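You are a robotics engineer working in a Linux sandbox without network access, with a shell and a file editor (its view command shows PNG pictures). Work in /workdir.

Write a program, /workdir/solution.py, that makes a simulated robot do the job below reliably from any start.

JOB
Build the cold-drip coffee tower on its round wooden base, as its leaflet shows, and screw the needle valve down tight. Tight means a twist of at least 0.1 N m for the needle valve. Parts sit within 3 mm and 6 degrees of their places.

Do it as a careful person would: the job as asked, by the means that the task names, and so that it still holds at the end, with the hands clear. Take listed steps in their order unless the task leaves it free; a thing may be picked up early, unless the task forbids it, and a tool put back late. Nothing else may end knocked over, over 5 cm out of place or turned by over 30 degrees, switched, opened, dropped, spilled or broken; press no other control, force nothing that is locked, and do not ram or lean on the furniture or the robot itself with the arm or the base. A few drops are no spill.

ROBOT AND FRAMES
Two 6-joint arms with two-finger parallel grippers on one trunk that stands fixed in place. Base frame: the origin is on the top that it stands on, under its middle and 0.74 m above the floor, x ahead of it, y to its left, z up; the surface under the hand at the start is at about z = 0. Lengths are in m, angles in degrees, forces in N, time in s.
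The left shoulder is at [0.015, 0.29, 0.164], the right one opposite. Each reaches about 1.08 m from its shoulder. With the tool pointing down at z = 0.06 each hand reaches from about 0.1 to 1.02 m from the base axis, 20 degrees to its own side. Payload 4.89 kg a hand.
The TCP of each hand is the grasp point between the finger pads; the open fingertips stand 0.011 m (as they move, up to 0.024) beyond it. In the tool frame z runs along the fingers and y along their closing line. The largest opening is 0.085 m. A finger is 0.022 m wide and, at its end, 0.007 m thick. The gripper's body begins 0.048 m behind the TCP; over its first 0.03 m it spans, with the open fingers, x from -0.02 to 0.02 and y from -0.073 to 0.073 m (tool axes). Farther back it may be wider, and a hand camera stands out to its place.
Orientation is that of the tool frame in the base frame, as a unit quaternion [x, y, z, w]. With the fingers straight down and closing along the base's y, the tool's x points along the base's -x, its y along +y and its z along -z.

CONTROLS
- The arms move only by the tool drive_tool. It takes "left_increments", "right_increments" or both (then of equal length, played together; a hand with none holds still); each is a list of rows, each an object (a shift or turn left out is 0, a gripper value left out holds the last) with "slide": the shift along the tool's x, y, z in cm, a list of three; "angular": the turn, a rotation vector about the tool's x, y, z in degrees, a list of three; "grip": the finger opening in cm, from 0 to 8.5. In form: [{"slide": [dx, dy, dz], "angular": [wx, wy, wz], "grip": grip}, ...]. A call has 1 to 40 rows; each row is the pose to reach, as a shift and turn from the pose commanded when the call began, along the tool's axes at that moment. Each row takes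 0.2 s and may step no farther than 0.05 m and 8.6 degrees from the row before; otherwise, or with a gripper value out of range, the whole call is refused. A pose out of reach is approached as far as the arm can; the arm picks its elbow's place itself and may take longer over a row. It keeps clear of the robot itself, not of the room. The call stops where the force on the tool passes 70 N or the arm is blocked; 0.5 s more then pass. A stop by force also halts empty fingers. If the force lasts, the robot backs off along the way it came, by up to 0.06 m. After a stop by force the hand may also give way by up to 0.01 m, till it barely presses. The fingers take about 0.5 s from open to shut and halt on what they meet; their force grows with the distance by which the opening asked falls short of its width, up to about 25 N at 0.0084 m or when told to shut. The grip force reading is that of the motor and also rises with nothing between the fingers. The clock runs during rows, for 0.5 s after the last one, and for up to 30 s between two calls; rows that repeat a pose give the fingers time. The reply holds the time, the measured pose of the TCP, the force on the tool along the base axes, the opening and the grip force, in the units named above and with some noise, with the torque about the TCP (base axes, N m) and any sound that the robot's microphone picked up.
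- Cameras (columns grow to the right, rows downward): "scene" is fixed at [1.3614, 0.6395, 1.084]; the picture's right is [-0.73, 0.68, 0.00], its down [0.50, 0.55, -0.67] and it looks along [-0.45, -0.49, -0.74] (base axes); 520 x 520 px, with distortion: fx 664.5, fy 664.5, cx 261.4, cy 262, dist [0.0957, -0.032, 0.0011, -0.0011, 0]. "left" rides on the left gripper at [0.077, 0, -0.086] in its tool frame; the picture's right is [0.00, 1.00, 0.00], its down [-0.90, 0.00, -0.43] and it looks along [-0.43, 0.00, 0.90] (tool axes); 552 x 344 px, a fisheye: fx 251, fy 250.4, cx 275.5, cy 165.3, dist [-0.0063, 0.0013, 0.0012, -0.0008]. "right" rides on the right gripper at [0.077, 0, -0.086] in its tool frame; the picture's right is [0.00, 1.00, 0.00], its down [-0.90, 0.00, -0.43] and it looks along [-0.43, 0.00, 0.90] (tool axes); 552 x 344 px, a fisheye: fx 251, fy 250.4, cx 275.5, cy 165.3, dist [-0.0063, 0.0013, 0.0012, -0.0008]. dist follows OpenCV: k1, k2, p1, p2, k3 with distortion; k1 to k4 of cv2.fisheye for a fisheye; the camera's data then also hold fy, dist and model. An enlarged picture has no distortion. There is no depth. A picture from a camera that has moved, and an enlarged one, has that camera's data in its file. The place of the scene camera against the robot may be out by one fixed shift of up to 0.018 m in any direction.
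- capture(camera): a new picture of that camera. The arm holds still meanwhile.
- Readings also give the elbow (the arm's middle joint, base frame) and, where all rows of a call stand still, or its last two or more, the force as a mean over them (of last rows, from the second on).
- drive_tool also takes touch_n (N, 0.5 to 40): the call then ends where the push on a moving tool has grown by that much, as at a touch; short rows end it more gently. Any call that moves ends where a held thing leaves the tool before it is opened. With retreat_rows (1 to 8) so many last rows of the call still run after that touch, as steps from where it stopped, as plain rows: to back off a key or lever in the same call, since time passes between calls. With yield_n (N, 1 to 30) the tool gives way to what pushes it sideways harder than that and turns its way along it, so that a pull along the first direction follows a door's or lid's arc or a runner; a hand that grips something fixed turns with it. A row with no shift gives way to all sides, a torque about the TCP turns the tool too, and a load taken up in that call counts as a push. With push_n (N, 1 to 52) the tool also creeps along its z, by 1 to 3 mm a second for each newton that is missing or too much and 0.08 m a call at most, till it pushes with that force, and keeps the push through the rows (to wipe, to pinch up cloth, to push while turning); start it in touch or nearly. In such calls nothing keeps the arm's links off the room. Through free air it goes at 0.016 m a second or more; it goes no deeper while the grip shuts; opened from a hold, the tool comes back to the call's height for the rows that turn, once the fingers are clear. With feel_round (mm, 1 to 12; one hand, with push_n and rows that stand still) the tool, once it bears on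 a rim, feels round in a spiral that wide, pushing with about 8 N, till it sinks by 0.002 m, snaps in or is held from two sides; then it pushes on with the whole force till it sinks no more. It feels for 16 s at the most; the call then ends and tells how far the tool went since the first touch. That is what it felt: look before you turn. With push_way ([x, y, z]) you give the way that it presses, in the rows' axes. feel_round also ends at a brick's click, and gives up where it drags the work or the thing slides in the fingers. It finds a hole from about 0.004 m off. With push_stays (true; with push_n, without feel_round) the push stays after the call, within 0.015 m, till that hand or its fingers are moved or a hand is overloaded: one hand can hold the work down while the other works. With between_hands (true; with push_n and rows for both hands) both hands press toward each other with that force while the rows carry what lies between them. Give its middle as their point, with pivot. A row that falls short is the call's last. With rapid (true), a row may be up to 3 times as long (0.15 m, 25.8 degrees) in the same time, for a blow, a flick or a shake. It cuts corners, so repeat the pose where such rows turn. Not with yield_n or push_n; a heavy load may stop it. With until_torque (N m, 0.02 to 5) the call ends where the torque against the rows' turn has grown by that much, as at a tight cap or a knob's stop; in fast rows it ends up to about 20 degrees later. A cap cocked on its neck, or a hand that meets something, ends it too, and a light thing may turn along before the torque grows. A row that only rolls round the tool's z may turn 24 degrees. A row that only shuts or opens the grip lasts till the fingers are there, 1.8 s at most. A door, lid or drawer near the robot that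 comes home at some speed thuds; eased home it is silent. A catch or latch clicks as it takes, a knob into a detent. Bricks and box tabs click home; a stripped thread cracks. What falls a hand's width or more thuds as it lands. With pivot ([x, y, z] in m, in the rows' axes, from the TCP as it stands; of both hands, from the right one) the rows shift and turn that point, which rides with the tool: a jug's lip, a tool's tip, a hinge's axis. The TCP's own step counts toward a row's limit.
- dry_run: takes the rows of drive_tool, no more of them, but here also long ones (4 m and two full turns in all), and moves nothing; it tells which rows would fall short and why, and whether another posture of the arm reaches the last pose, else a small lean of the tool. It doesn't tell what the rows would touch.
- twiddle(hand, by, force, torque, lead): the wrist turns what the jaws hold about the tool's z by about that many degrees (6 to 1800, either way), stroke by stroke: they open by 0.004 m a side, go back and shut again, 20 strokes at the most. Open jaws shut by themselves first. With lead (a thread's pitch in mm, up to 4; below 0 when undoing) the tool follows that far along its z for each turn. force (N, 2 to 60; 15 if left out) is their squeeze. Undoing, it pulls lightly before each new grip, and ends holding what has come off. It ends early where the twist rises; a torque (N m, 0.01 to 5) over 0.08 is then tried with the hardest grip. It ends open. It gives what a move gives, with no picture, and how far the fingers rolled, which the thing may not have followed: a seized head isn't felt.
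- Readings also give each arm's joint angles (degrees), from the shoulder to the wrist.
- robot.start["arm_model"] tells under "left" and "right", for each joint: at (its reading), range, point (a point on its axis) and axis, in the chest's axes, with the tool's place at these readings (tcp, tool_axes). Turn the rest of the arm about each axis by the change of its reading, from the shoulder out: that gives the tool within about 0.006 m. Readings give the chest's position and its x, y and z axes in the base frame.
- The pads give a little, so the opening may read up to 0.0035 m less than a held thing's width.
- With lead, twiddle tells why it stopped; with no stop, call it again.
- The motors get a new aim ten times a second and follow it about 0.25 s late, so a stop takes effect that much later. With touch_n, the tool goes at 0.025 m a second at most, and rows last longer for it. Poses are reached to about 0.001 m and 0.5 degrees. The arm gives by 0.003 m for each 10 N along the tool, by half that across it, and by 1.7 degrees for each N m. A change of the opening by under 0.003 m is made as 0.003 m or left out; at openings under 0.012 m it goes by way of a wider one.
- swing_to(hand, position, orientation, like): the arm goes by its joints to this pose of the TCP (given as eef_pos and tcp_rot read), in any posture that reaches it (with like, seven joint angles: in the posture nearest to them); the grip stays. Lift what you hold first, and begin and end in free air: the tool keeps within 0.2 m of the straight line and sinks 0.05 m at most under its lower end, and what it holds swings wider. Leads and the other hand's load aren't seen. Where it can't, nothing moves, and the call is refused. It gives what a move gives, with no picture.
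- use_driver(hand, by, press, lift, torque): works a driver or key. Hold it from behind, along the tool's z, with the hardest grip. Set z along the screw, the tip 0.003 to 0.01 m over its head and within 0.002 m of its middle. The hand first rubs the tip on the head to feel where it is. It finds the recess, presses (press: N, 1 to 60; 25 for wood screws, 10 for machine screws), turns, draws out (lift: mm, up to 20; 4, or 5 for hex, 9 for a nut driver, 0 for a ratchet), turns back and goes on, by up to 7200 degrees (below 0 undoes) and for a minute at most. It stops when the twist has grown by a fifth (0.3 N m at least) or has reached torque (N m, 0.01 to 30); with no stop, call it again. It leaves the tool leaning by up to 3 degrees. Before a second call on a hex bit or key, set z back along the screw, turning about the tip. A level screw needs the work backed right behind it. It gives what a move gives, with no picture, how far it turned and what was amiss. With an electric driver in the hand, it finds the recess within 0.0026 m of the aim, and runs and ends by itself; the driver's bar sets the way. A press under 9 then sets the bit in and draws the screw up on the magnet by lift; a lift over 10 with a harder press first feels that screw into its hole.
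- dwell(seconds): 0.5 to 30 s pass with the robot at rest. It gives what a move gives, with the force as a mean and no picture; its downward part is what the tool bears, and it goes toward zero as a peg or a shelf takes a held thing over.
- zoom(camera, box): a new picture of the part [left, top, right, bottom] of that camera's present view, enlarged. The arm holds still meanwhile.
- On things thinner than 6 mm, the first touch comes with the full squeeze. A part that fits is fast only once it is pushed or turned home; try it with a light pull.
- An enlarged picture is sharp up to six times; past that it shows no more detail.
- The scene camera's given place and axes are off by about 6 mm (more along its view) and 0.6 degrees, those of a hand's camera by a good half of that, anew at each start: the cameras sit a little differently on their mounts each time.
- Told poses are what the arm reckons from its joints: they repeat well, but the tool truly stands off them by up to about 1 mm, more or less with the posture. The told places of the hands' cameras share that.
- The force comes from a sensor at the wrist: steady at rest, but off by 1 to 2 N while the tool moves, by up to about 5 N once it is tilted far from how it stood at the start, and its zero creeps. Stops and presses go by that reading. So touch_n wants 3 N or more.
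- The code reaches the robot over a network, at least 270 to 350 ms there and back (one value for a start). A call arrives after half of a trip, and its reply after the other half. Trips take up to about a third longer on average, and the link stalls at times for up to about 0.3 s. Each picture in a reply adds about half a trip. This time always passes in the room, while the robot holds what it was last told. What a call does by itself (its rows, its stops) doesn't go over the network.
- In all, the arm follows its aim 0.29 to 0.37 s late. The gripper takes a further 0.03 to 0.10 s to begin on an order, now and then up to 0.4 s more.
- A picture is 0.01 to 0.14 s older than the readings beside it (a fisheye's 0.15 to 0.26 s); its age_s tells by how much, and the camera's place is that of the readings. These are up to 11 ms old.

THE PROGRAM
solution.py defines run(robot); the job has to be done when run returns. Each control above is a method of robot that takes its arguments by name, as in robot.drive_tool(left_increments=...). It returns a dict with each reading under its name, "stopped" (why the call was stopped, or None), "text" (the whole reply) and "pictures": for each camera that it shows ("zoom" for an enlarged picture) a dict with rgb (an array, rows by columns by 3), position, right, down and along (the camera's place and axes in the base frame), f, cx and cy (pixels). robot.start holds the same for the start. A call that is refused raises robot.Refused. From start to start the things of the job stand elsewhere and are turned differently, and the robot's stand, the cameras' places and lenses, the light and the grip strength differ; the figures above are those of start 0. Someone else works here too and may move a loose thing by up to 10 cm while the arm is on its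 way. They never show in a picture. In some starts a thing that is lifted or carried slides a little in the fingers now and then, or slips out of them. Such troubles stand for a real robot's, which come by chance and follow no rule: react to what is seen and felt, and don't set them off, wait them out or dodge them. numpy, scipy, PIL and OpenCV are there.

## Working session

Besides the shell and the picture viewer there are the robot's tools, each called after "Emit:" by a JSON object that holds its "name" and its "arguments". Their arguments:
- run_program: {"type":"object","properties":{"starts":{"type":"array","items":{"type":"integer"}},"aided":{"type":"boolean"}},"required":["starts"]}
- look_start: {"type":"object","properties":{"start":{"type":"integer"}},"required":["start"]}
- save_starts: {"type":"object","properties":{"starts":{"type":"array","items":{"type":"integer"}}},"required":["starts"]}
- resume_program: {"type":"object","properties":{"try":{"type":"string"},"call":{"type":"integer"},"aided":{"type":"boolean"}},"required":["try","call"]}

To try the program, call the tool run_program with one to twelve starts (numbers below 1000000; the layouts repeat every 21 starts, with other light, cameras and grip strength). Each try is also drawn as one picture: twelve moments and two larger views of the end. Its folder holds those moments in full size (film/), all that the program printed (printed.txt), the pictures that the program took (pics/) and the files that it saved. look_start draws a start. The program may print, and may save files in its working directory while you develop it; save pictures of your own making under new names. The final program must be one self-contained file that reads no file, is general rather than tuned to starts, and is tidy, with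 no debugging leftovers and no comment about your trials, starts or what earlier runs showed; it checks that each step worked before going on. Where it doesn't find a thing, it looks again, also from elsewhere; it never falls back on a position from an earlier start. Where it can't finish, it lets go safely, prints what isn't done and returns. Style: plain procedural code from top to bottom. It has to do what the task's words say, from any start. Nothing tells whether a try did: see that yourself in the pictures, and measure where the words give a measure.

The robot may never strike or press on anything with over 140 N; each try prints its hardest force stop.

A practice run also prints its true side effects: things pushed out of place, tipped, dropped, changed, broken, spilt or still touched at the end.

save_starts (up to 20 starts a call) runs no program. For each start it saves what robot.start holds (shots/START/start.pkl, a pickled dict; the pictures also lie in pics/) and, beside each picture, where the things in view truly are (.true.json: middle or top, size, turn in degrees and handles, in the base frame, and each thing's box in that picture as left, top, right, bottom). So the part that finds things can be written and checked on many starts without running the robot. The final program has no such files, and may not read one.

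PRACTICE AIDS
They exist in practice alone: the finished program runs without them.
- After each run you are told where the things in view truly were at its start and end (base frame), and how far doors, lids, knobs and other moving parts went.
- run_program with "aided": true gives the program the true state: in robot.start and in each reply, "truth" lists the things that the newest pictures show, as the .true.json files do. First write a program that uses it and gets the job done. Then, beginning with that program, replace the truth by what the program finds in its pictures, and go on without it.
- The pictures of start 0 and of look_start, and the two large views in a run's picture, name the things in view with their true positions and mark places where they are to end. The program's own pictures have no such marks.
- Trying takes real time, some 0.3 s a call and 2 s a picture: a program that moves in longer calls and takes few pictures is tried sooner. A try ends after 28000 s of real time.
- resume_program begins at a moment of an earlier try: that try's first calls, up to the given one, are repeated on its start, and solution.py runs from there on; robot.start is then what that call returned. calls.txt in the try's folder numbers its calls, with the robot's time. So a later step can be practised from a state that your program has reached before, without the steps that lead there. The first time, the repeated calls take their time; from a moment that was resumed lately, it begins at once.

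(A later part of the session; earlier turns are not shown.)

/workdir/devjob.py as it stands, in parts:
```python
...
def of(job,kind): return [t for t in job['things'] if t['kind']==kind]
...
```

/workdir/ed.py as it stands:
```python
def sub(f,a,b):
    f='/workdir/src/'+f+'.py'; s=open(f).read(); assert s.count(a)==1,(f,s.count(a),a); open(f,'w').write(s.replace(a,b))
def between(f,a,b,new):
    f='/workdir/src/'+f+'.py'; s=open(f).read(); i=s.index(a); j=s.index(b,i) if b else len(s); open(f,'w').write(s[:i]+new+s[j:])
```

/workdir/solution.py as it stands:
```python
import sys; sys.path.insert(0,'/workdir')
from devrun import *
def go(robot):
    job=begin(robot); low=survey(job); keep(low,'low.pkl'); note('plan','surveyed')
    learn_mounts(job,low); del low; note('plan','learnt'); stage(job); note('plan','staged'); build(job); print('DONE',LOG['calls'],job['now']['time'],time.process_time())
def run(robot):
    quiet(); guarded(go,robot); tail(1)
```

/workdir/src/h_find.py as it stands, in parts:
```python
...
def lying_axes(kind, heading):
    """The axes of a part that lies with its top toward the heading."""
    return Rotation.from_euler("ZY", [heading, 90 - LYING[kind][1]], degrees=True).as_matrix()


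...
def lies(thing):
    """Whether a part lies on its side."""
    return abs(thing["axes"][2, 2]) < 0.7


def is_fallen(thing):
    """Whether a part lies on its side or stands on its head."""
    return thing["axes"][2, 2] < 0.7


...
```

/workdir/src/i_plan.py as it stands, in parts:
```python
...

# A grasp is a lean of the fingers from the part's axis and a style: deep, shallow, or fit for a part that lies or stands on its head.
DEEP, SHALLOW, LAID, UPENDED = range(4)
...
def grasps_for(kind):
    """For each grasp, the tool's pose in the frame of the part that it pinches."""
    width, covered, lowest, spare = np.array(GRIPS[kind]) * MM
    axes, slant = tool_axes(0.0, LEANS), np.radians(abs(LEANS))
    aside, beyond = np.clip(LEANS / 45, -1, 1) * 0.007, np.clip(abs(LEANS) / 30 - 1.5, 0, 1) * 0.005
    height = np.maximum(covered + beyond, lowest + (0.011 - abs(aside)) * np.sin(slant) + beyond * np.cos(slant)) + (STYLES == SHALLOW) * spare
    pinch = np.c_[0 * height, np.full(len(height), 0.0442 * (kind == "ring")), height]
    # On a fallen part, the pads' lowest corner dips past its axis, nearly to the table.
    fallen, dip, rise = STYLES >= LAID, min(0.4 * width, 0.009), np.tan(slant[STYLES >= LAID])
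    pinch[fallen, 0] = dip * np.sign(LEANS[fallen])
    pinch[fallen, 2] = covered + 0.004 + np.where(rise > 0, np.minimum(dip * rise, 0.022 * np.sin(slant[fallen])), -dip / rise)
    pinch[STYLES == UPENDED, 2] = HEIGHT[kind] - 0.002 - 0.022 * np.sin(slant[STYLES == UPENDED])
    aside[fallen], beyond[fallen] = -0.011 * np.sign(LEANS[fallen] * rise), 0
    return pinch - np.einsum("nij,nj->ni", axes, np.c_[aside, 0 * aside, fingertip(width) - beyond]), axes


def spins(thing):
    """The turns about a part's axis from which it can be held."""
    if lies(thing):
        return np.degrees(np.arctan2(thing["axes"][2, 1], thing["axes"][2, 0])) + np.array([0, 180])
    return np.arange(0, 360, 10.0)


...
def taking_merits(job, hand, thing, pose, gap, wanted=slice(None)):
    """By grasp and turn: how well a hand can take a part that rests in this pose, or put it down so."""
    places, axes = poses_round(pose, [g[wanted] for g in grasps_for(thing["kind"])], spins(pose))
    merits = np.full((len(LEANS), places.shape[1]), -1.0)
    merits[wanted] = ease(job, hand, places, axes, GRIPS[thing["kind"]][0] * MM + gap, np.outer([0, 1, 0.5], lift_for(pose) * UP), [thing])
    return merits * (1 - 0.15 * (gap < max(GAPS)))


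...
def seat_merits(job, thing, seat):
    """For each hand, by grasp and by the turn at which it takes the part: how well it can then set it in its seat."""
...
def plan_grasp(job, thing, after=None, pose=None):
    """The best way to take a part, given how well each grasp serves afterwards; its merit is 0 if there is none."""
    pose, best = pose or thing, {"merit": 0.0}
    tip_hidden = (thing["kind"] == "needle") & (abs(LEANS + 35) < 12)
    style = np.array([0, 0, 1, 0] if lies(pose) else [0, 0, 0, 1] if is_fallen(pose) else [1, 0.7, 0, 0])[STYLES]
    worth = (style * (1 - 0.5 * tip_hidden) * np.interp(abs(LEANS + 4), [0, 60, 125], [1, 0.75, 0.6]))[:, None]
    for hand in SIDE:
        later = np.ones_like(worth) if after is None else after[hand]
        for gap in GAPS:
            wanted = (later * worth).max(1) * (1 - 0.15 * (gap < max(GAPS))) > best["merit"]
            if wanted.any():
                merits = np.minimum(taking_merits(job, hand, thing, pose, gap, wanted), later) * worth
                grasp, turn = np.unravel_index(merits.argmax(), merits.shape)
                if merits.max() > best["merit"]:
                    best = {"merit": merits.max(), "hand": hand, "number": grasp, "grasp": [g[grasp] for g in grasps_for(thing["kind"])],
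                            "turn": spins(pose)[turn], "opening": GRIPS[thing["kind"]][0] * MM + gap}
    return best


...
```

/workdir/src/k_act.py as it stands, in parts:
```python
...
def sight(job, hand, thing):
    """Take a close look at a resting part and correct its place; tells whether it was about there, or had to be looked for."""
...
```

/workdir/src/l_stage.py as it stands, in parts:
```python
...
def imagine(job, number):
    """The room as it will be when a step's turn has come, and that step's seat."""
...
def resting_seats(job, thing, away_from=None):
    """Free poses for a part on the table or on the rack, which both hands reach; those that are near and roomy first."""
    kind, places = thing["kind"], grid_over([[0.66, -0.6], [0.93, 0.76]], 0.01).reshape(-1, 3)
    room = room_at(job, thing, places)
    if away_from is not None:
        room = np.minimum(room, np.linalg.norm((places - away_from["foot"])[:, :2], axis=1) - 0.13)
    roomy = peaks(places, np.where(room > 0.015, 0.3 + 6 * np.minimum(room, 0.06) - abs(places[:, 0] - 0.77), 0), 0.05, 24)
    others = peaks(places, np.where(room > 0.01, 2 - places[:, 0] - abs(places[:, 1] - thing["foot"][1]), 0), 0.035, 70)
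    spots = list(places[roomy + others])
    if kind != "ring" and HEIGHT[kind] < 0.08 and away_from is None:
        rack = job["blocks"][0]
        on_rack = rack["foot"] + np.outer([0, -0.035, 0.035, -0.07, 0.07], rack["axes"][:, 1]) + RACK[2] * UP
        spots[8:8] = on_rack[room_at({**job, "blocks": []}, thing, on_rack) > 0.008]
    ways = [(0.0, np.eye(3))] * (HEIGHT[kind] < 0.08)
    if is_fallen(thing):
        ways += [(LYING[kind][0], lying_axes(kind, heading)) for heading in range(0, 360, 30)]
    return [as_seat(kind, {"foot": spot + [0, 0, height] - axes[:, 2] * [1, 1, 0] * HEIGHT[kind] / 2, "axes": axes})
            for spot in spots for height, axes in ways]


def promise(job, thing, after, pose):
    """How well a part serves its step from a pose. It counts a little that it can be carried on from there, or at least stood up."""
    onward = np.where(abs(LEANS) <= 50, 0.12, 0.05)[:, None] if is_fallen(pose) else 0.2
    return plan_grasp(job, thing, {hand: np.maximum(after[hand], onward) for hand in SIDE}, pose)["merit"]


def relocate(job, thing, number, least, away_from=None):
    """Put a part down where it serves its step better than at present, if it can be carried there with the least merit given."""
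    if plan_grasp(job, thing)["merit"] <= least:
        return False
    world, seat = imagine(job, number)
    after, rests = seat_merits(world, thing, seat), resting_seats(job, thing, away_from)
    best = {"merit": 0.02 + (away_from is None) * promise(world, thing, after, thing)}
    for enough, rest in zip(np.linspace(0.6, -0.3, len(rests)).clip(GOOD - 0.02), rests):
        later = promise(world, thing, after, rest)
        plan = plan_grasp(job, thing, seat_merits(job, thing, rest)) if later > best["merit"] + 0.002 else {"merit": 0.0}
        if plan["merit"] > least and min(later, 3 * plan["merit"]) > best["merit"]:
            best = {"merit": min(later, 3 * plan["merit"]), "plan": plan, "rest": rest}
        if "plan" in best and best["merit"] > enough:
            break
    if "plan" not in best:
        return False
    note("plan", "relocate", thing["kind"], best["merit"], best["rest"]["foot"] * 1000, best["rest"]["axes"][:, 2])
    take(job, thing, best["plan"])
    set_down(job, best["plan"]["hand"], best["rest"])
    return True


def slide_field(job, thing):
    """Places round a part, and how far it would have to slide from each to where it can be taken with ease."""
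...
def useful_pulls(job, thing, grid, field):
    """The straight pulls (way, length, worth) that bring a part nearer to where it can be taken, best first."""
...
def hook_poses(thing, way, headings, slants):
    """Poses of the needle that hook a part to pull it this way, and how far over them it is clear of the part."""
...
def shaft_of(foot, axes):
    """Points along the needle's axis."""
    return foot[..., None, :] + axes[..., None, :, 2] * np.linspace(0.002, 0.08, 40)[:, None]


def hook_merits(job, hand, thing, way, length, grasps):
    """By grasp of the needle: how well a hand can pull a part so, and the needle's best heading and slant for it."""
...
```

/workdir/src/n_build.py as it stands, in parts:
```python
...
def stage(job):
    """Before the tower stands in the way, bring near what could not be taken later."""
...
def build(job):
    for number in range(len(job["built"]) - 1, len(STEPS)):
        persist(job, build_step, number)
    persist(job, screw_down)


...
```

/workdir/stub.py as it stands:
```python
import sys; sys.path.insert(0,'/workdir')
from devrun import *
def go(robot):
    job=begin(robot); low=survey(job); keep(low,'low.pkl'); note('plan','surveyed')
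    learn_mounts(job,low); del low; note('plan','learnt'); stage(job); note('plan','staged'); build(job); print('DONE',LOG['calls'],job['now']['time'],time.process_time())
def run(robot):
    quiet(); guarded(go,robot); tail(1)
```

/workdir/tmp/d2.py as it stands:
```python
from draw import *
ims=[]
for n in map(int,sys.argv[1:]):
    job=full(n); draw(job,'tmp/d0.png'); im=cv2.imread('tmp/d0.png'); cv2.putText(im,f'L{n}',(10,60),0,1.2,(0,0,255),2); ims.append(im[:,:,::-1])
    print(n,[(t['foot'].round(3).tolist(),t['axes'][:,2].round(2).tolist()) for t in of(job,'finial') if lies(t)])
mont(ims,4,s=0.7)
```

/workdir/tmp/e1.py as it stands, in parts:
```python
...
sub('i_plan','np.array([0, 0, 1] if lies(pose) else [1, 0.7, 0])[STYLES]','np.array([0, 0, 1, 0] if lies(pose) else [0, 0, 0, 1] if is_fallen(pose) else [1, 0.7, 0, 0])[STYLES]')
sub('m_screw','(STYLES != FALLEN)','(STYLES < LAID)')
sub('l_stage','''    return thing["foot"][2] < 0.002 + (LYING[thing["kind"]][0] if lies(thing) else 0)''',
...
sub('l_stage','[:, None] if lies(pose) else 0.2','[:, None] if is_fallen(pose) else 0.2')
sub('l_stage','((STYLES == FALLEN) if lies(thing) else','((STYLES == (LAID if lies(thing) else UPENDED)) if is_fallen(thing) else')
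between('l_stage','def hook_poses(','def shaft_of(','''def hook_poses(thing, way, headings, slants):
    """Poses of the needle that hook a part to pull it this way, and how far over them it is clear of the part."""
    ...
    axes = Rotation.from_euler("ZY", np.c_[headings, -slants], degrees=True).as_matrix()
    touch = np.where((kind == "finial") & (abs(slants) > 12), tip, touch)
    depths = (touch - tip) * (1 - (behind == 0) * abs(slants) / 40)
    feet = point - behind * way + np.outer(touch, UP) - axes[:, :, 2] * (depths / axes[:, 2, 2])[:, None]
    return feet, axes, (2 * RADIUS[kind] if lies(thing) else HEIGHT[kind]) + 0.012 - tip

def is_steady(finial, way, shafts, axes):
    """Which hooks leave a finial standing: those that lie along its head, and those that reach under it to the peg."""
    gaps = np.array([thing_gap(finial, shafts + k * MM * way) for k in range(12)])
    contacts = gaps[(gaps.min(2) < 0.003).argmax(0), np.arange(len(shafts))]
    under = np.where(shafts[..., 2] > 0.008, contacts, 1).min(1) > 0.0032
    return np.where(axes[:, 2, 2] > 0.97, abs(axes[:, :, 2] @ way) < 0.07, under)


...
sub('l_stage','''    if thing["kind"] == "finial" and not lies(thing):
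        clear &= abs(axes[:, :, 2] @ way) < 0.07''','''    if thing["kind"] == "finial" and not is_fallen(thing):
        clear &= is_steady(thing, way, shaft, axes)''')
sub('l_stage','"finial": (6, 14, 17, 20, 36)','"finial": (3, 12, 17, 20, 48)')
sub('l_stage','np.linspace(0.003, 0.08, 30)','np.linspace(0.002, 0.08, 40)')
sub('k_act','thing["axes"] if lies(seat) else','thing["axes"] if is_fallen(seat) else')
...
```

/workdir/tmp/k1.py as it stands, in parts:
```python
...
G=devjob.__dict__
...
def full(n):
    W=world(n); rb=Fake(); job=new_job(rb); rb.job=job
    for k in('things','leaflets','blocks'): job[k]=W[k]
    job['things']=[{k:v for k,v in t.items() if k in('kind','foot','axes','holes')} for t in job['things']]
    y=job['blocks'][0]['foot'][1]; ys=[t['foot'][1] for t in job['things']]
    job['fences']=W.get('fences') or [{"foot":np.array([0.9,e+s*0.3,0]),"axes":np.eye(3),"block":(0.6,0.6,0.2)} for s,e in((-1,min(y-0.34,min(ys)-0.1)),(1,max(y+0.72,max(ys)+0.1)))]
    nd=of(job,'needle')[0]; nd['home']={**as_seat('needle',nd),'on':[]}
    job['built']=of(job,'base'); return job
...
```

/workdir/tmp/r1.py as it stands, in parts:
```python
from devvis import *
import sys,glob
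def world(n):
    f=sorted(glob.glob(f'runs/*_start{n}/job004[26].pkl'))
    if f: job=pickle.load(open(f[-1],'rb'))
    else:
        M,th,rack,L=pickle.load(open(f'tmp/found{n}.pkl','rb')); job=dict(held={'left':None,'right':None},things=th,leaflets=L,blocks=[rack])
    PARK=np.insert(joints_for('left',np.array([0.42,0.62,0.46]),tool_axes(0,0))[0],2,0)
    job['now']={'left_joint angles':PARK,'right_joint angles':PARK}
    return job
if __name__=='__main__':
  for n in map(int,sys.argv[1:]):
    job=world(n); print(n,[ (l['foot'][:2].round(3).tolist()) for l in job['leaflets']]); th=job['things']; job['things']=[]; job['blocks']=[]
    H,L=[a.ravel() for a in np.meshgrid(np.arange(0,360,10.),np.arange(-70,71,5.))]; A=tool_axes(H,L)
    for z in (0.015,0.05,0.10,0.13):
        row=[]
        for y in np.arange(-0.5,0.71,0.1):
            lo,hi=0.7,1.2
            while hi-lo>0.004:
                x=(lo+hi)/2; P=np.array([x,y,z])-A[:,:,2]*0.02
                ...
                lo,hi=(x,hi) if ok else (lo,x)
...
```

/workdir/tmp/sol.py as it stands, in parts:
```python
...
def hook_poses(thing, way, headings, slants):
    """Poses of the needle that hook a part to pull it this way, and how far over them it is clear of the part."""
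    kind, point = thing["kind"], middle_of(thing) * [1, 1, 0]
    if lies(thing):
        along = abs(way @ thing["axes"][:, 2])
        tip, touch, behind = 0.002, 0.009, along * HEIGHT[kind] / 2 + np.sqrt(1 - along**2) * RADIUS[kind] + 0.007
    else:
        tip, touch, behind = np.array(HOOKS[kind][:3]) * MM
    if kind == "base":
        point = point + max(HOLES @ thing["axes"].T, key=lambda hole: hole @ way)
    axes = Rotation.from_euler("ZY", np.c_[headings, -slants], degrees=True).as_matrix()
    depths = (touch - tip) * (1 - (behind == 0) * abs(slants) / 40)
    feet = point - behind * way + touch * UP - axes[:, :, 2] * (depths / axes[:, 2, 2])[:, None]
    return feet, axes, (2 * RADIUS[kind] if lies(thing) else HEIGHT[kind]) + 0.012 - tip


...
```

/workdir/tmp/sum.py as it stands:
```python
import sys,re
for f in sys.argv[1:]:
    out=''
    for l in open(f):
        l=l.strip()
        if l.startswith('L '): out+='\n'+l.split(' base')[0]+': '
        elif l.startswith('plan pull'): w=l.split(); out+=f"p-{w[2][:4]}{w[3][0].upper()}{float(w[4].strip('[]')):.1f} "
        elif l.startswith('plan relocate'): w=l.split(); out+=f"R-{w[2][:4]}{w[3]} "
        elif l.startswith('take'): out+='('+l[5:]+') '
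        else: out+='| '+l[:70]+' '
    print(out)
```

View /workdir/tmp/m.png

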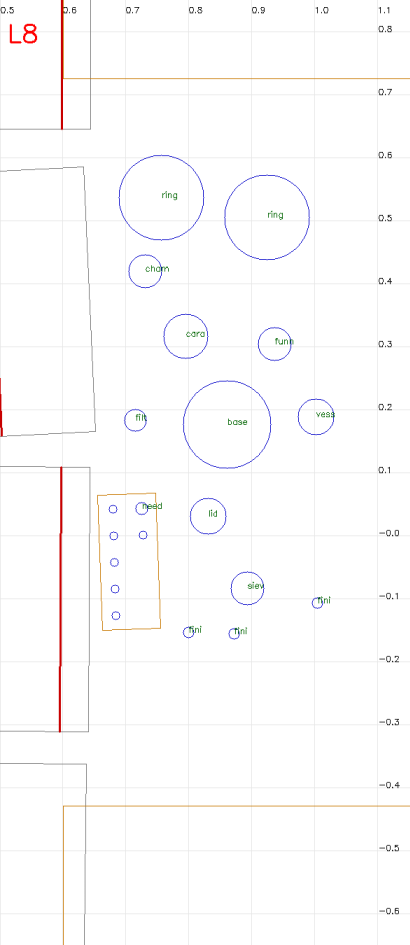

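```bash
cd /workdir && cat tmp/k_a.txt | tail -22 | cut -c1-150; pkill -f k1.py; cat > tmp/h1.py <<'EOF'
from k1 import *
job=full(8); t=max(of(job,'finial'),key=lambda t:t['foot'][0])
gr=grasps_for('needle'); useful=np.flatnonzero((abs(LEANS)<=50)&(STYLES!=SHALLOW))
for way in WAYS[[12,14,16,17,18]]:
    H,S=(a.ravel() for a in np.meshgrid(np.arange(0,360,10.),np.arange(-48,49,12.)))
    feet,axes,rise=hook_poses(t,way,H,S); sh=shaft_of(feet,axes); ok=is_steady(t,way,sh,axes)
    print(way[:2].round(2),{s:int(ok[S==s].sum()) for s in (0,12,24,36,48)}, H[ok&(S==48)], H[ok&(S==36)])
    m,h,s=hook_merits(job,'right',t,way,0.02,[g[useful] for g in gr]); print('   ',[(int(LEANS[useful][k]),round(float(m[k]),2),int(h[k]),int(s[k])) for k in np.argsort(-m)[:4]])
EOF
./py tmp/h1.py
```

```text
   plan relocate finial 0.92 [769.69 -10.37  22.5 ] [0. 0. 1.]
   plan relocate finial 0.39 [ 758.31 -296.75    9.  ] [0.87 0.5  0.  ]
   plan relocate lid 0.65 [769.69 -10.37  22.5 ] [0. 0. 1.]
   screw 5.3
   built 19 calls 570 t 1009 cpu 48
L 19 base [0.866 0.125]
   plan relocate finial 0.88 [760. 210.   0.] [0. 0. 1.]
   plan relocate lid 0.2 [ 850. -120.    0.] [0. 0. 1.]
   take lid right m=0.23 lean -10
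   plan relocate finial 0.2 [ 890. -150.    0.] [0. 0. 1.]
   plan pull filter left [0.88] [140.] [-24.] [-28.98  -7.76]
   plan pull filter left [0.88] [120.] [-24.] [-9.66 -2.59]
   plan relocate filter 0.77 [870. 280.   0.] [0. 0. 1.]
   plan pull funnel left [0.94] [140.] [-12.] [-56.57  56.57]
   plan pull funnel left [1.] [110.] [0.] [-14.14  14.14]
   plan pull sieve right [0.36] [200.] [-36.] [-25.98 -15.  ]
   plan pull sieve right [0.82] [220.] [-36.] [-25.98 -15.  ]
   plan pull sieve right [0.82] [220.] [-36.] [-28.98  -7.76]
   plan pull sieve right [0.88] [150.] [-24.] [-25.98 -15.  ]
   plan pull sieve right [0.88] [130.] [-24.] [-25.98 -15.  ]
   plan pull sieve right [0.94] [0.] [-12.] [-9.66 -2.59]
   staged 174 s
[-1.  0.] {0: 36, 12: 6, 24: 0, 36: 0, 48: 7} [150. 160. 170. 180. 190. 200. 210.] []
    [(-50, -0.0, 40, -48), (-45, -0.0, 40, -48), (-40, -0.0, 40, -48), (-35, -0.0, 40, -48)]
[-0.87 -0.5 ] {0: 36, 12: 6, 24: 0, 36: 0, 48: 7} [180. 190. 200. 210. 220. 230. 240.] []
    [(-50, -0.0, 70, -48), (-45, -0.0, 70, -48), (-40, -0.0, 70, -48), (-35, -0.0, 70, -48)]
[-0.5  -0.87] {0: 36, 12: 6, 24: 0, 36: 0, 48: 7} [210. 220. 230. 240. 250. 260. 270.] []
    [(-40, 0.05, 210, 0), (-40, 0.04, 210, 0), (40, 0.03, 30, 0), (40, 0.02, 30, 0)]
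[-0.26 -0.97] {0: 36, 12: 8, 24: 0, 36: 0, 48: 8} [220. 230. 240. 250. 260. 270. 280. 290.] []
    [(-35, 0.12, 210, 0), (-40, 0.12, 220, 0), (35, 0.07, 30, 0), (40, 0.06, 40, 0)]
[-0. -1.] {0: 36, 12: 6, 24: 0, 36: 0, 48: 7} [240. 250. 260. 270. 280. 290. 300.] []
    [(-40, 0.28, 220, 0), (-35, 0.24, 210, 0), (15, 0.24, 10, 12), (-40, 0.18, 220, 0)]
```

```bash
cd /workdir && ./py tmp/sum.py tmp/a.txt tmp/b.txt | grep 'L 19' | cut -c1-600; cat tmp/r1.py | head -40; ./py tmp/d2.py 19
```

```text
from devvis import *
import sys,glob
def world(n):
    f=sorted(glob.glob(f'runs/*_start{n}/job004[26].pkl'))
    if f: job=pickle.load(open(f[-1],'rb'))
    else:
        M,th,rack,L=pickle.load(open(f'tmp/found{n}.pkl','rb')); job=dict(held={'left':None,'right':None},things=th,leaflets=L,blocks=[rack])
    PARK=np.insert(joints_for('left',np.array([0.42,0.62,0.46]),tool_axes(0,0))[0],2,0)
    job['now']={'left_joint angles':PARK,'right_joint angles':PARK}
    return job
if __name__=='__main__':
  for n in map(int,sys.argv[1:]):
    job=world(n); print(n,[ (l['foot'][:2].round(3).tolist()) for l in job['leaflets']]); th=job['things']; job['things']=[]; job['blocks']=[]
    H,L=[a.ravel() for a in np.meshgrid(np.arange(0,360,10.),np.arange(-70,71,5.))]; A=tool_axes(H,L)
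    for z in (0.015,0.05,0.10,0.13):
        row=[]
        for y in np.arange(-0.5,0.71,0.1):
            lo,hi=0.7,1.2
            while hi-lo>0.004:
                x=(lo+hi)/2; P=np.array([x,y,z])-A[:,:,2]*0.02
                ok=any((ease(job,h,P,A,0.03,(0,))>0).any() for h in SIDE)
                lo,hi=(x,hi) if ok else (lo,x)
            row.append(lo)
        print(z,' '.join(f'{v:.3f}' for v in row))
19 [([0.799, -0.257, 0.009], [-0.42, 0.91, 0.0])]
```

View /workdir/tmp/m.png

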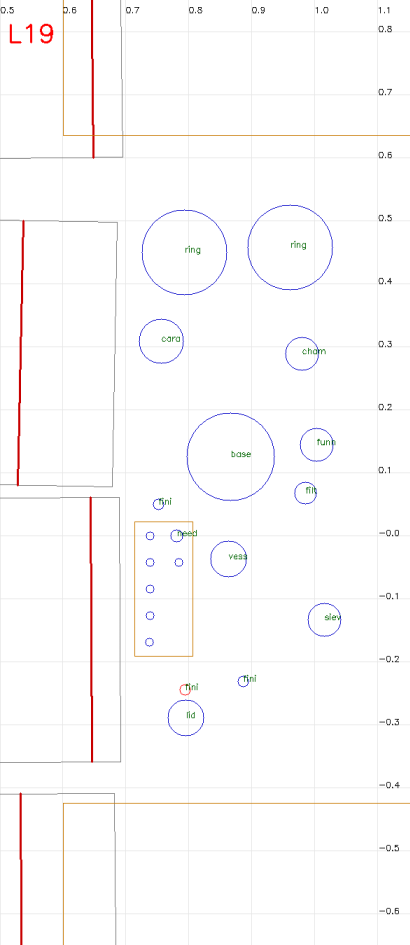

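```bash
cd /workdir && cat > tmp/h2.py <<'EOF'
from k1 import *
import cProfile,pstats,signal
_rel=G['relocate']
def rel(job,thing,number,least,away_from=None):
    t0=time.time(); r=_rel(job,thing,number,least,away_from); print('      rel',thing['kind'],number,least,away_from is not None,r,round(time.time()-t0,1),flush=True); return r
G['relocate']=rel
def stop(*a): raise KeyboardInterrupt
signal.signal(signal.SIGALRM,stop); signal.alarm(400)
job=full(int(sys.argv[1])); t0=time.time()
try: stage(job); print('staged',time.time()-t0); build(job)
except KeyboardInterrupt: traceback.print_exc(limit=8,file=sys.stdout)
print(len(job['built']),time.time()-t0)
EOF
./py tmp/h2.py 19 | grep -v 'plan pull' | cut -c1-140
```

```text
   plan relocate finial 0.88 [760. 210.   0.] [0. 0. 1.]
      rel finial 14 0.15 False True 1.0
      rel finial 15 0.15 False False 0.0
      rel finial 15 0.0 False False 38.8
   plan relocate lid 0.2 [ 850. -120.    0.] [0. 0. 1.]
   take lid right m=0.23 lean -10
      rel lid 17 0.1 True True 8.0
      rel finial 15 0.15 False False 0.0
      rel finial 15 0.0 False False 31.8
   plan relocate finial 0.2 [ 890. -150.    0.] [0. 0. 1.]
      rel finial 13 0.1 True True 11.5
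      rel finial 15 0.15 False False 0.0
      rel finial 15 0.0 False False 31.3
      rel filter 7 0.15 False False 0.0
   plan relocate filter 0.77 [870. 280.   0.] [0. 0. 1.]
      rel filter 7 0.15 False True 1.1
      rel funnel 1 0.15 False False 0.0
      rel sieve 8 0.15 False False 0.0
staged 131.06647419929504
   plan relocate finial 0.82 [ 770. -350.    0.] [0. 0. 1.]
      rel finial 14 0.15 False True 0.6
      rel finial 15 0.15 False False 0.0
      rel finial 15 0.0 False False 34.1
   TROUBLE the finial is out of reach
      rel finial 15 0.15 False False 0.0
      rel finial 15 0.0 False False 35.3
   TROUBLE the finial is out of reach
      rel finial 15 0.15 False False 0.0
      rel finial 15 0.0 False False 37.2
   TROUBLE the finial is out of reach
      rel finial 15 0.15 False False 0.0
      rel finial 15 0.0 False False 39.4
   TROUBLE the finial is out of reach
      rel finial 15 0.15 False False 0.0
      rel finial 15 0.0 False False 39.7
   TROUBLE the finial is out of reach
      rel finial 15 0.15 False False 0.0
      rel finial 15 0.0 False False 38.7
   TROUBLE the finial is out of reach
      rel finial 15 0.15 False False 0.0
Traceback (most recent call last):
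  File "/workdir/tmp/h2.py", line 10, in <module>
    try: stage(job); print('staged',time.time()-t0); build(job)
                                                     ~~~~~^^^^^
  File "/workdir/src/n_build.py", line 76, in build
    persist(job, build_step, number)
    ~~~~~~~^^^^^^^^^^^^^^^^^^^^^^^^^
  File "/workdir/src/n_build.py", line 29, in persist
    return action(job, *arguments)
  File "/workdir/src/n_build.py", line 51, in build_step
    bring_near(job, thing, number, True)
    ~~~~~~~~~~^^^^^^^^^^^^^^^^^^^^^^^^^^
  File "/workdir/src/l_stage.py", line 271, in bring_near
    or slide_near(job, thing) or relocate(job, thing, number, 0.0) or present < 0.1 and clear_round(job, thing, 0.0)):
                                 ~~~~~~~~^^^^^^^^^^^^^^^^^^^^^^^^^
  File "/workdir/tmp/h2.py", line 5, in rel
    t0=time.time(); r=_rel(job,thing,number,least,away_from); print('      rel',thing['kind'],number,least,away_from is not None,r,round(tim
                      ~~~~^^^^^^^^^^^^^^^^^^^^^^^^^^^^^^^^^^
  File "/workdir/src/l_stage.py", line 86, in relocate
    later = promise(world, thing, after, rest)
  File "/workdir/src/l_stage.py", line 75, in promise
    return plan_grasp(job, thing, {hand: np.maximum(after[hand], onward) for hand in SIDE}, pose)["merit"]
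           ~~~~~~~~~~^^^^^^^^^^^^^^^^^^^^^^^^^^^^^^^^^^^^^^^^^^^^^^^^^^^^^^^^^^^^^^^^^^^^^^^^^^^^
KeyboardInterrupt
16 399.9991383552551
```

```bash
cd /workdir && pkill -f h2.py; cat > tmp/h3.py <<'EOF'
from k1 import *
job=full(19); t=[t for t in of(job,'finial') if lies(t)][0]
p=plan_grasp(job,t); print('take',p['merit'],p.get('hand'),LEANS[p.get('number',0)])
for h in SIDE:
    m=taking_merits(job,h,t,t,0.014); print(h,[(int(LEANS[k]),m[k].round(2).tolist()) for k in np.flatnonzero((STYLES==LAID)&(m.max(1)>0))])
grid,field=slide_field(job,t); print('field at start',field[20,20],(field==0).sum(),(field<1).sum())
pulls=useful_pulls(job,t,grid,field); print([(w[:2].round(2).tolist(),l,round(x,3)) for w,l,x in pulls])
gr=grasps_for('needle'); useful=np.flatnonzero((abs(LEANS)<=50)&(STYLES!=SHALLOW))
for w,l,x in pulls:
    print([round(hook_merits(job,h,t,w,l,[g[useful] for g in gr])[0].max(),2) for h in SIDE],end='')
print()
for i in range(0,31,1): print(f'{grid[i,0,0]:.2f}',''.join('#' if v==0 else '.' if v<1 else ' ' for v in field[i]))
print(grid[0,[0,-1],1])
EOF
./py tmp/h3.py
```

```text
take 0.08737183332901734 right -105
left []
right [(-110, [0.11, -0.1]), (-105, [0.13, -0.1]), (105, [-0.16, 0.11]), (110, [-0.21, 0.08])]
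field at start 9.0 0 0
[]

0.59                                          
0.60                                          
0.61                                          
0.62                                          
0.63                                          
0.64                                          
0.65                                          
0.66                                          
0.67                                          
0.68                                          
0.69                                          
0.70                                          
0.71                                          
0.72                                          
0.73                                          
0.74                                          
0.75                                          
0.76                                          
0.77                                          
0.78                                          
0.79                                          
0.80                                          
0.81                                          
0.82                                          
0.83                                          
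0.84                                          
0.85                                          
0.86                                          
0.87                                          
0.88                                          
0.89                                          
[-0.4446 -0.0446]
```

```bash
cd /workdir && cat > tmp/e4.py <<'EOF'
from ed import *
between('i_plan','# A grasp is a lean','GAPS = ','''# A grasp is a lean of the fingers from the part's axis and a style: deep or shallow, on a part that stands or lies, or on its head.
DEEP, SHALLOW, LAID_DEEP, LAID_SHALLOW, UPENDED = range(5)
LEANS, STYLES = np.array([(lean, style) for style, (least, most) in enumerate([(0, 80), (0, 80), (40, 120), (40, 110), (130, 145)])
                          for lean in range(-most, most + 1, 5) if abs(lean) >= least]).T
''')
between('i_plan','    # On a fallen part, the pads','    return pinch - ','''    # On a fallen part, the pads' lowest corner dips past its axis; a shallow grasp leaves room to tilt the hand.
    fallen = STYLES >= LAID_DEEP
    dip, rise = np.where(STYLES == LAID_SHALLOW, 0.2, 0.4)[fallen] * min(width, 0.025), np.tan(slant[fallen])
    pinch[fallen, 0] = dip * np.sign(LEANS[fallen])
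    pinch[fallen, 2] = covered + 0.004 + np.where(rise > 0, np.minimum(dip * rise, 0.022 * np.sin(slant[fallen])), -dip / rise)
    pinch[STYLES == UPENDED, 2] = HEIGHT[kind] - 0.002 - 0.022 * np.sin(slant[STYLES == UPENDED])
    aside[fallen], beyond[fallen] = -0.011 * np.sign(LEANS[fallen] * rise), 0
''')
sub('i_plan','np.array([0, 180])','np.array([0, 180, -9, 9, 171, 189])')
sub('i_plan','np.array([0, 0, 1, 0] if lies(pose) else [0, 0, 0, 1] if is_fallen(pose) else [1, 0.7, 0, 0])[STYLES]','np.array([0, 0, 1, 0.8, 0] if lies(pose) else [0, 0, 0, 0, 1] if is_fallen(pose) else [1, 0.7, 0, 0, 0])[STYLES]')
sub('m_screw','(STYLES < LAID)','(STYLES <= SHALLOW)')
sub('l_stage','(LAID if lies(thing) else UPENDED)','(LAID_SHALLOW if lies(thing) else UPENDED)')
EOF
./py tmp/e4.py; grep -n 'STYLES' src/*.py | cut -c1-140; cat > tmp/h3.py <<'EOF'
from k1 import *
job=full(19); t=[t for t in of(job,'finial') if lies(t)][0]
p=plan_grasp(job,t); print('take',p['merit'],p.get('hand'),LEANS[p.get('number',0)])
for h in SIDE:
    m=taking_merits(job,h,t,t,0.014); print(h,[(int(LEANS[k]),int(STYLES[k]),float(m[k].max().round(2))) for k in np.flatnonzero((STYLES>=2)&(m.max(1)>0))])
for n in (13,14,15):
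    w,seat=imagine(job,n); a=seat_merits(w,t,seat)
    for h in SIDE: print(n,h,[(int(LEANS[k]),int(STYLES[k]),float(a[h][k,0].round(1))) for k in np.flatnonzero((STYLES>=2)&(a[h][:,0]>0))], a[h][STYLES==0].max().round(2))
R=[r for r in resting_seats(job,t) if not is_fallen(r)]; t0=time.time()
A=[seat_merits(job,t,r) for r in R]; print(len(R),time.time()-t0)
for h in SIDE:
    m=np.max([a[h][:,0] for a in A],0); print('stand',h,[(int(LEANS[k]),int(STYLES[k]),float(m[k].round(1))) for k in np.flatnonzero((STYLES>=2)&(m>0))])
grid,field=slide_field(job,t); print('field at start',field[20,20],(field==0).sum(),(field<1).sum())
EOF
timeout 200 ./py tmp/h3.py
```

```text
src/i_plan.py:6:LEANS, STYLES = np.array([(lean, style) for style, (least, most) in enumerate([(0, 80), (0, 80), (40, 120), (40, 110), (130,
src/i_plan.py:16:    height = np.maximum(covered + beyond, lowest + (0.011 - abs(aside)) * np.sin(slant) + beyond * np.cos(slant)) + (STYLES
src/i_plan.py:19:    fallen = STYLES >= LAID_DEEP
src/i_plan.py:20:    dip, rise = np.where(STYLES == LAID_SHALLOW, 0.2, 0.4)[fallen] * min(width, 0.025), np.tan(slant[fallen])
src/i_plan.py:23:    pinch[STYLES == UPENDED, 2] = HEIGHT[kind] - 0.002 - 0.022 * np.sin(slant[STYLES == UPENDED])
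src/i_plan.py:96:    style = np.array([0, 0, 1, 0.8, 0] if lies(pose) else [0, 0, 0, 0, 1] if is_fallen(pose) else [1, 0.7, 0, 0, 0])[STYLES
src/k_act.py:165:    note("plan", "take", kind, {**plan, "lean": LEANS[plan["number"]], "style": STYLES[plan["number"]]})
src/l_stage.py:104:    few = np.flatnonzero((LEANS % 15 == 0) & ((STYLES == (LAID_SHALLOW if lies(thing) else UPENDED)) if is_fallen(thing) 
src/l_stage.py:184:    useful = np.flatnonzero((abs(LEANS) <= 50) & (STYLES != SHALLOW))
src/m_screw.py:11:    sideways, upright = (abs(LEANS) >= 60) & (STYLES <= SHALLOW), (abs(LEANS) <= 50) & (STYLES == SHALLOW)
take 0.5062143424327556 right -105
left []
right [(-110, 2, 0.11), (-105, 2, 0.13), (105, 2, 0.11), (110, 2, 0.08), (-110, 3, 0.77), (-105, 3, 0.97), (-100, 3, 0.85), (-95, 3, 0.4), (-90, 3, 0.09), (90, 3, 0.09), (95, 3, 0.38), (100, 3, 0.77), (105, 3, 0.81), (110, 3, 0.6)]
13 left [(-80, 2, 0.5), (-75, 2, 0.7), (-70, 2, 0.9), (-65, 2, 0.9), (-60, 2, 0.5), (-55, 2, 0.3), (-50, 2, 0.2), (-45, 2, 0.2), (-40, 2, 0.2), (40, 2, 0.1), (45, 2, 0.1), (50, 2, 0.1), (55, 2, 0.1), (60, 2, 0.2), (65, 2, 0.3), (70, 2, 0.2), (75, 2, 0.1), (80, 2, 0.1), (-80, 3, 0.5), (-75, 3, 0.3), (75, 3, 0.1), (80, 3, 0.1)] 0.94
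13 right [(-55, 2, 0.3), (-50, 2, 0.2), (-45, 2, 0.2), (-40, 2, 0.2), (40, 2, 0.1), (45, 2, 0.1), (50, 2, 0.1), (55, 2, 0.1), (60, 2, 0.2), (65, 2, 0.0)] 0.94
14 left [(-75, 2, 0.1), (-70, 2, 0.2), (-65, 2, 0.4), (-60, 2, 0.5), (-55, 2, 0.3), (-50, 2, 0.2), (-45, 2, 0.2), (-40, 2, 0.2), (40, 2, 0.1), (45, 2, 0.1), (50, 2, 0.1), (55, 2, 0.1), (60, 2, 0.2), (65, 2, 0.3), (70, 2, 0.2), (75, 2, 0.1), (75, 3, 0.0)] 0.94
14 right [(-75, 2, 0.2), (-70, 2, 0.5), (-65, 2, 0.8), (-60, 2, 0.5), (-55, 2, 0.3), (-50, 2, 0.2), (-45, 2, 0.2), (-40, 2, 0.2), (40, 2, 0.1), (45, 2, 0.1), (50, 2, 0.1), (55, 2, 0.1), (60, 2, 0.2), (65, 2, 0.3), (70, 2, 0.1), (75, 2, 0.0), (-75, 3, 0.2), (75, 3, 0.0)] 0.94
15 left [(-80, 2, 0.3), (-75, 2, 0.4), (-70, 2, 0.4), (-65, 2, 0.6), (-60, 2, 0.5), (-55, 2, 0.3), (-50, 2, 0.2), (-45, 2, 0.2), (-40, 2, 0.2), (40, 2, 0.1), (45, 2, 0.1), (50, 2, 0.1), (55, 2, 0.1), (60, 2, 0.2), (65, 2, 0.2), (70, 2, 0.1), (75, 2, 0.1), (80, 2, 0.0), (-80, 3, 0.3), (-75, 3, 0.3), (-40, 3, 0.0), (40, 3, 0.0), (75, 3, 0.1), (80, 3, 0.0)] 0.94
15 right [(-75, 2, 0.1), (-70, 2, 0.4), (-65, 2, 0.5), (-60, 2, 0.5), (-55, 2, 0.3), (-50, 2, 0.2), (-45, 2, 0.2), (-40, 2, 0.2), (40, 2, 0.1), (45, 2, 0.1), (50, 2, 0.1), (55, 2, 0.1), (60, 2, 0.2), (65, 2, 0.1), (70, 2, 0.1), (75, 2, 0.0), (-75, 3, 0.1), (-40, 3, 0.0), (40, 3, 0.0), (75, 3, 0.0)] 0.94
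94 9.719869375228882
stand left [(-60, 2, 0.9), (-55, 2, 1.0), (-50, 2, 1.0), (-45, 2, 1.0), (-40, 2, 1.0), (40, 2, 0.5), (45, 2, 0.5), (50, 2, 0.4), (-55, 3, 1.0), (-50, 3, 1.0), (-45, 3, 1.0), (-40, 3, 1.0), (40, 3, 0.5), (45, 3, 0.5), (50, 3, 0.4)]
stand right [(-50, 2, 0.1), (-45, 2, 0.4), (-40, 2, 1.0), (40, 2, 0.5), (45, 2, 0.2), (-45, 3, 0.2), (-40, 3, 0.8), (40, 3, 0.5), (45, 3, 0.1)]
field at start 9.0 0 0
```

```bash
cd /workdir && cat > tmp/e5.py <<'EOF'
from ed import *
between('l_stage','def promise(','def relocate(','''def promise(job, thing, after, pose):
    """How well a part serves its step from a pose. It counts a little that it can be carried on from there, or at least be raised."""
    onward = np.where(STYLES <= SHALLOW, 0.2, np.interp(abs(LEANS), [40, 60, 130], [0.16, 0.1, 0.02]))[:, None]
    return plan_grasp(job, thing, {hand: np.maximum(after[hand], onward) for hand in SIDE}, pose)["merit"]


''')
sub('l_stage','(abs(LEANS) <= 50) & (STYLES != SHALLOW))','(abs(LEANS) <= 50) & np.isin(STYLES, (DEEP, LAID_DEEP)))')
EOF
./py tmp/e5.py; (timeout 500 ./py tmp/h2.py 19 > tmp/k_a.txt 2>&1 & timeout 500 ./py tmp/h2.py 1 > tmp/k_b.txt 2>&1; wait); grep -hv 'plan pull s\|False 0.0$' tmp/k_a.txt tmp/k_b.txt | cut -c1-120 | head -70
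```

```text
   plan relocate finial 0.88 [760. 210.   0.] [0. 0. 1.]
      rel finial 14 0.15 False True 0.9
      rel filter 7 0.15 False False 0.1
   plan pull filter left [0.88] [140.] [-24.] [-28.98  -7.76]
   plan pull filter left [0.88] [120.] [-24.] [-9.66 -2.59]
   plan relocate filter 0.77 [870. 280.   0.] [0. 0. 1.]
      rel filter 7 0.15 False True 0.9
   plan pull funnel left [0.94] [140.] [-12.] [-56.57  56.57]
   plan pull funnel left [1.] [110.] [0.] [-14.14  14.14]
staged 9.639731168746948
   plan relocate finial 0.82 [760.  -85.   22.5] [0. 0. 1.]
      rel finial 14 0.15 False True 2.0
   plan relocate finial 0.27 [ 823.25 -128.31    9.  ] [ 0.5  -0.87  0.  ]
   take finial right m=0.22 lean -95
      rel finial 15 0.15 False True 50.8
   screw 5.7
20 78.56947946548462
   plan relocate finial 0.43 [733.25 258.31   9.  ] [0.5  0.87 0.  ]
   take finial left m=0.21 lean -95
      rel finial 15 0.15 False True 10.9
   plan relocate finial 0.88 [880. 650.   0.] [0. 0. 1.]
      rel finial 13 0.15 False True 2.8
   plan relocate sieve 0.87 [770. 670.   0.] [0. 0. 1.]
      rel sieve 8 0.15 False True 2.2
   plan pull vessel left [0.61] [150.] [-12.] [-60.   0.]
   plan relocate vessel 0.85 [740. 200.   0.] [0. 0. 1.]
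      rel vessel 16 0.15 False True 2.4
staged 22.774299144744873
   plan relocate finial 0.82 [ 770. -300.    0.] [0. 0. 1.]
      rel finial 15 0.15 False True 0.8
   plan relocate lid 0.65 [769.69 -10.37  22.5 ] [0. 0. 1.]
      rel lid 17 0.15 False True 1.9
   screw 5.3
20 39.30661582946777
```

```bash
cd /workdir && cat > tmp/e6.py <<'EOF'
from ed import *
between('l_stage','def is_steady(','def shaft_of(','')
sub('l_stage','''    touch = np.where((kind == "finial") & (abs(slants) > 12), tip, touch)
''','')
sub('l_stage','np.outer(touch, UP)','touch * UP')
sub('l_stage','''    if thing["kind"] == "finial" and not is_fallen(thing):
        clear &= is_steady(thing, way, shaft, axes)''','''    if thing["kind"] == "finial" and not is_fallen(thing):
        # A finial stays on its foot best where the shaft lies along its head.
        clear = clear * (abs(axes[:, :, 2] @ way + 0.02) < 0.06) * np.interp(abs(slants), [12, 24, 36], [1, 0.3, 0.1])''')
sub('l_stage','"finial": (3, 12, 17, 20, 48)','"finial": (5, 11.5, 17, 20, 36)')
sub('l_stage','np.linspace(0.002, 0.08, 40)','np.linspace(0.003, 0.08, 30)')
EOF
./py tmp/e6.py; cat > tmp/h4.py <<'EOF'
from k1 import *
import k1; k1.V=1
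n=int(sys.argv[1]); job=full(n); t=max(of(job,'finial'),key=lambda t:t['foot'][0])
t['foot']=np.array([float(sys.argv[2]),float(sys.argv[3]),0.027]); t['axes']=np.diag([1.,-1,-1]); t0=time.time()
stage(job); print('staged',time.time()-t0); build(job); print(len(job['built']),time.time()-t0)
EOF
(timeout 550 ./py tmp/h4.py 8 1.003 -0.159 > tmp/k_a.txt 2>&1 & timeout 500 ./py tmp/k1.py 8 15 16 > tmp/k_b.txt 2>&1; wait); grep -h 'finial\|staged\|^[0-9]\|Err\|TROU' tmp/k_a.txt | cut -c1-120 | head -40; ./py tmp/sum.py tmp/k_b.txt
```

```text
staged 9.446516513824463
   plan relocate finial 0.88 [704.96 -41.76  22.5 ] [0. 0. 1.]
   take finial right m=0.95 lean -15
   take finial left m=0.88 lean -20
   take finial right m=0.44 lean -25
   TROUBLE the finial is out of reach
   TROUBLE the finial is out of reach
   TROUBLE the finial is out of reach
   TROUBLE the finial is out of reach
   TROUBLE the finial is out of reach
   TROUBLE the finial is out of reach
   TROUBLE the finial is out of reach
   TROUBLE the finial is out of reach
    stage(job); print('staged',time.time()-t0); build(job); print(len(job['built']),time.time()-t0)
devjob.Trouble: the finial is out of reach

L 8: R-lid0.64 R-vess0.82 (needle right m=0.05 lean 35) p-finiR0.1 p-finiR0.3 p-finiR0.5 p-finiR0.6 p-finiR0.6 | staged 10 s R-fini0.88 R-fini0.78 | screw 6.0 | built 19 calls 451 t 810 cpu 31 
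L 15: p-finiL1.0 p-finiL0.9 p-finiL0.9 p-finiL0.9 R-fini0.75 (finial left m=0.25 lean -25) (needle left m=0.21 lean 25) p-vessL0.3 p-vessL0.7 R-vess0.95 p-filtL0.6 p-filtL0.8 | staged 15 s R-lid0.46 | screw 7.9 | built 19 calls 488 t 858 cpu 38 
L 16: p-finiL1.0 p-finiL1.0 p-finiL1.0 R-fini0.94 p-finiR0.9 p-finiR0.9 p-finiR1.0 p-finiR1.0 R-vess0.95 p-lidR0.9 | staged 16 s R-siev0.87 R-fini0.84 R-lid0.39 | screw 5.4 | built 19 calls 522 t 924 cpu 37 
```

```bash
cd /workdir && cat > tmp/e7.py <<'EOF'
from ed import *
sub('i_plan','(130, 145)]','(130, 170)]')
sub('l_stage','[40, 60, 130], [0.16, 0.1, 0.02]','[40, 60, 120, 135, 155], [0.16, 0.11, 0.06, 0.035, 0.005]')
sub('l_stage','''    ways = [(0.0, np.eye(3))] * (HEIGHT[kind] < 0.08)
    if is_fallen(thing):
        ways += [(LYING[kind][0], lying_axes(kind, heading)) for heading in range(0, 360, 30)]
''','''    ways = [(0.0, np.eye(3))] * (HEIGHT[kind] < 0.08)
    if is_fallen(thing):
        ways += [(LYING[kind][0], lying_axes(kind, heading)) for heading in range(0, 360, 30)]
        ways += [(HEIGHT[kind], thing["axes"])] * (not lies(thing))
''')
sub('l_stage','''{"merit": 0.02 + (away_from is None) * promise(world, thing, after, thing)}''','''{"merit": 0.003 + 1.1 * (away_from is None) * promise(world, thing, after, thing)}''')
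sub('l_stage','''.clip(GOOD - 0.02), rests)''','''.clip(0.1 if is_fallen(thing) else GOOD - 0.02), rests)''')
EOF
./py tmp/e7.py; (timeout 550 ./py tmp/h4.py 8 1.003 -0.159 > tmp/k_a.txt 2>&1 & timeout 550 ./py tmp/h4.py 19 0.95 -0.3 > tmp/k_b.txt 2>&1; wait); grep -h 'finial\|staged\|^[0-9]\|Err\|TROU' tmp/k_a.txt tmp/k_b.txt | cut -c1-120 | head -70
```

```text
   plan pull finial right [0.7] [210.] [-12.] [-19.32  -5.18]
   plan pull finial right [0.57] [210.] [-12.] [-20.   0.]
   plan pull finial right [1.] [210.] [0.] [-19.32  -5.18]
staged 9.49056887626648
   plan relocate finial 0.88 [704.96 -41.76  22.5 ] [0. 0. 1.]
   take finial right m=0.95 lean -15
   take finial left m=0.88 lean -20
   take finial right m=0.44 lean -25
   plan relocate finial 0.03 [ 770. -360.   27.] [ 0.  0. -1.]
   take finial right m=0.45 lean 165
   plan relocate finial 0.05 [ 776.75 -348.31    9.  ] [-0.5  -0.87  0.  ]
   take finial right m=0.29 lean -135
   plan relocate finial 0.43 [ 793.25 -221.69    9.  ] [0.5  0.87 0.  ]
   take finial right m=0.18 lean 100
   take finial right m=0.43 lean -65
20 174.86434507369995
   plan relocate finial 0.88 [760. 210.   0.] [0. 0. 1.]
   take finial left m=0.93 lean -20
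   plan pull finial right [0.94] [130.] [-12.] [-19.32  -5.18]
   plan pull finial right [1.] [200.] [0.] [-19.32  -5.18]
   plan pull finial right [1.] [110.] [0.] [-19.32  -5.18]
   plan pull finial right [1.] [60.] [0.] [-14.49  -3.88]
staged 13.507566690444946
   take finial left m=0.90 lean -15
   plan relocate finial 0.23 [ 823.25 -168.31    9.  ] [ 0.5  -0.87  0.  ]
   take finial right m=0.22 lean -95
   plan relocate finial 0.4 [ 758.31 -376.75    9.  ] [0.87 0.5  0.  ]
   take finial right m=0.49 lean 75
   take finial right m=0.40 lean -65
   plan relocate finial 0.03 [760.  -85.   49.5] [ 0.  0. -1.]
   take finial right m=0.19 lean 170
   plan relocate finial 0.05 [766.75 -96.69  31.5 ] [-0.5   0.87  0.  ]
   take finial right m=0.11 lean -135
   plan relocate finial 0.44 [758.31 233.25   9.  ] [0.87 0.5  0.  ]
   take finial left m=0.21 lean -95
   take finial left m=0.44 lean -65
20 287.9644706249237
```

```bash
cd /workdir
cp stub.py solution.py
```

```text
(no output)
```

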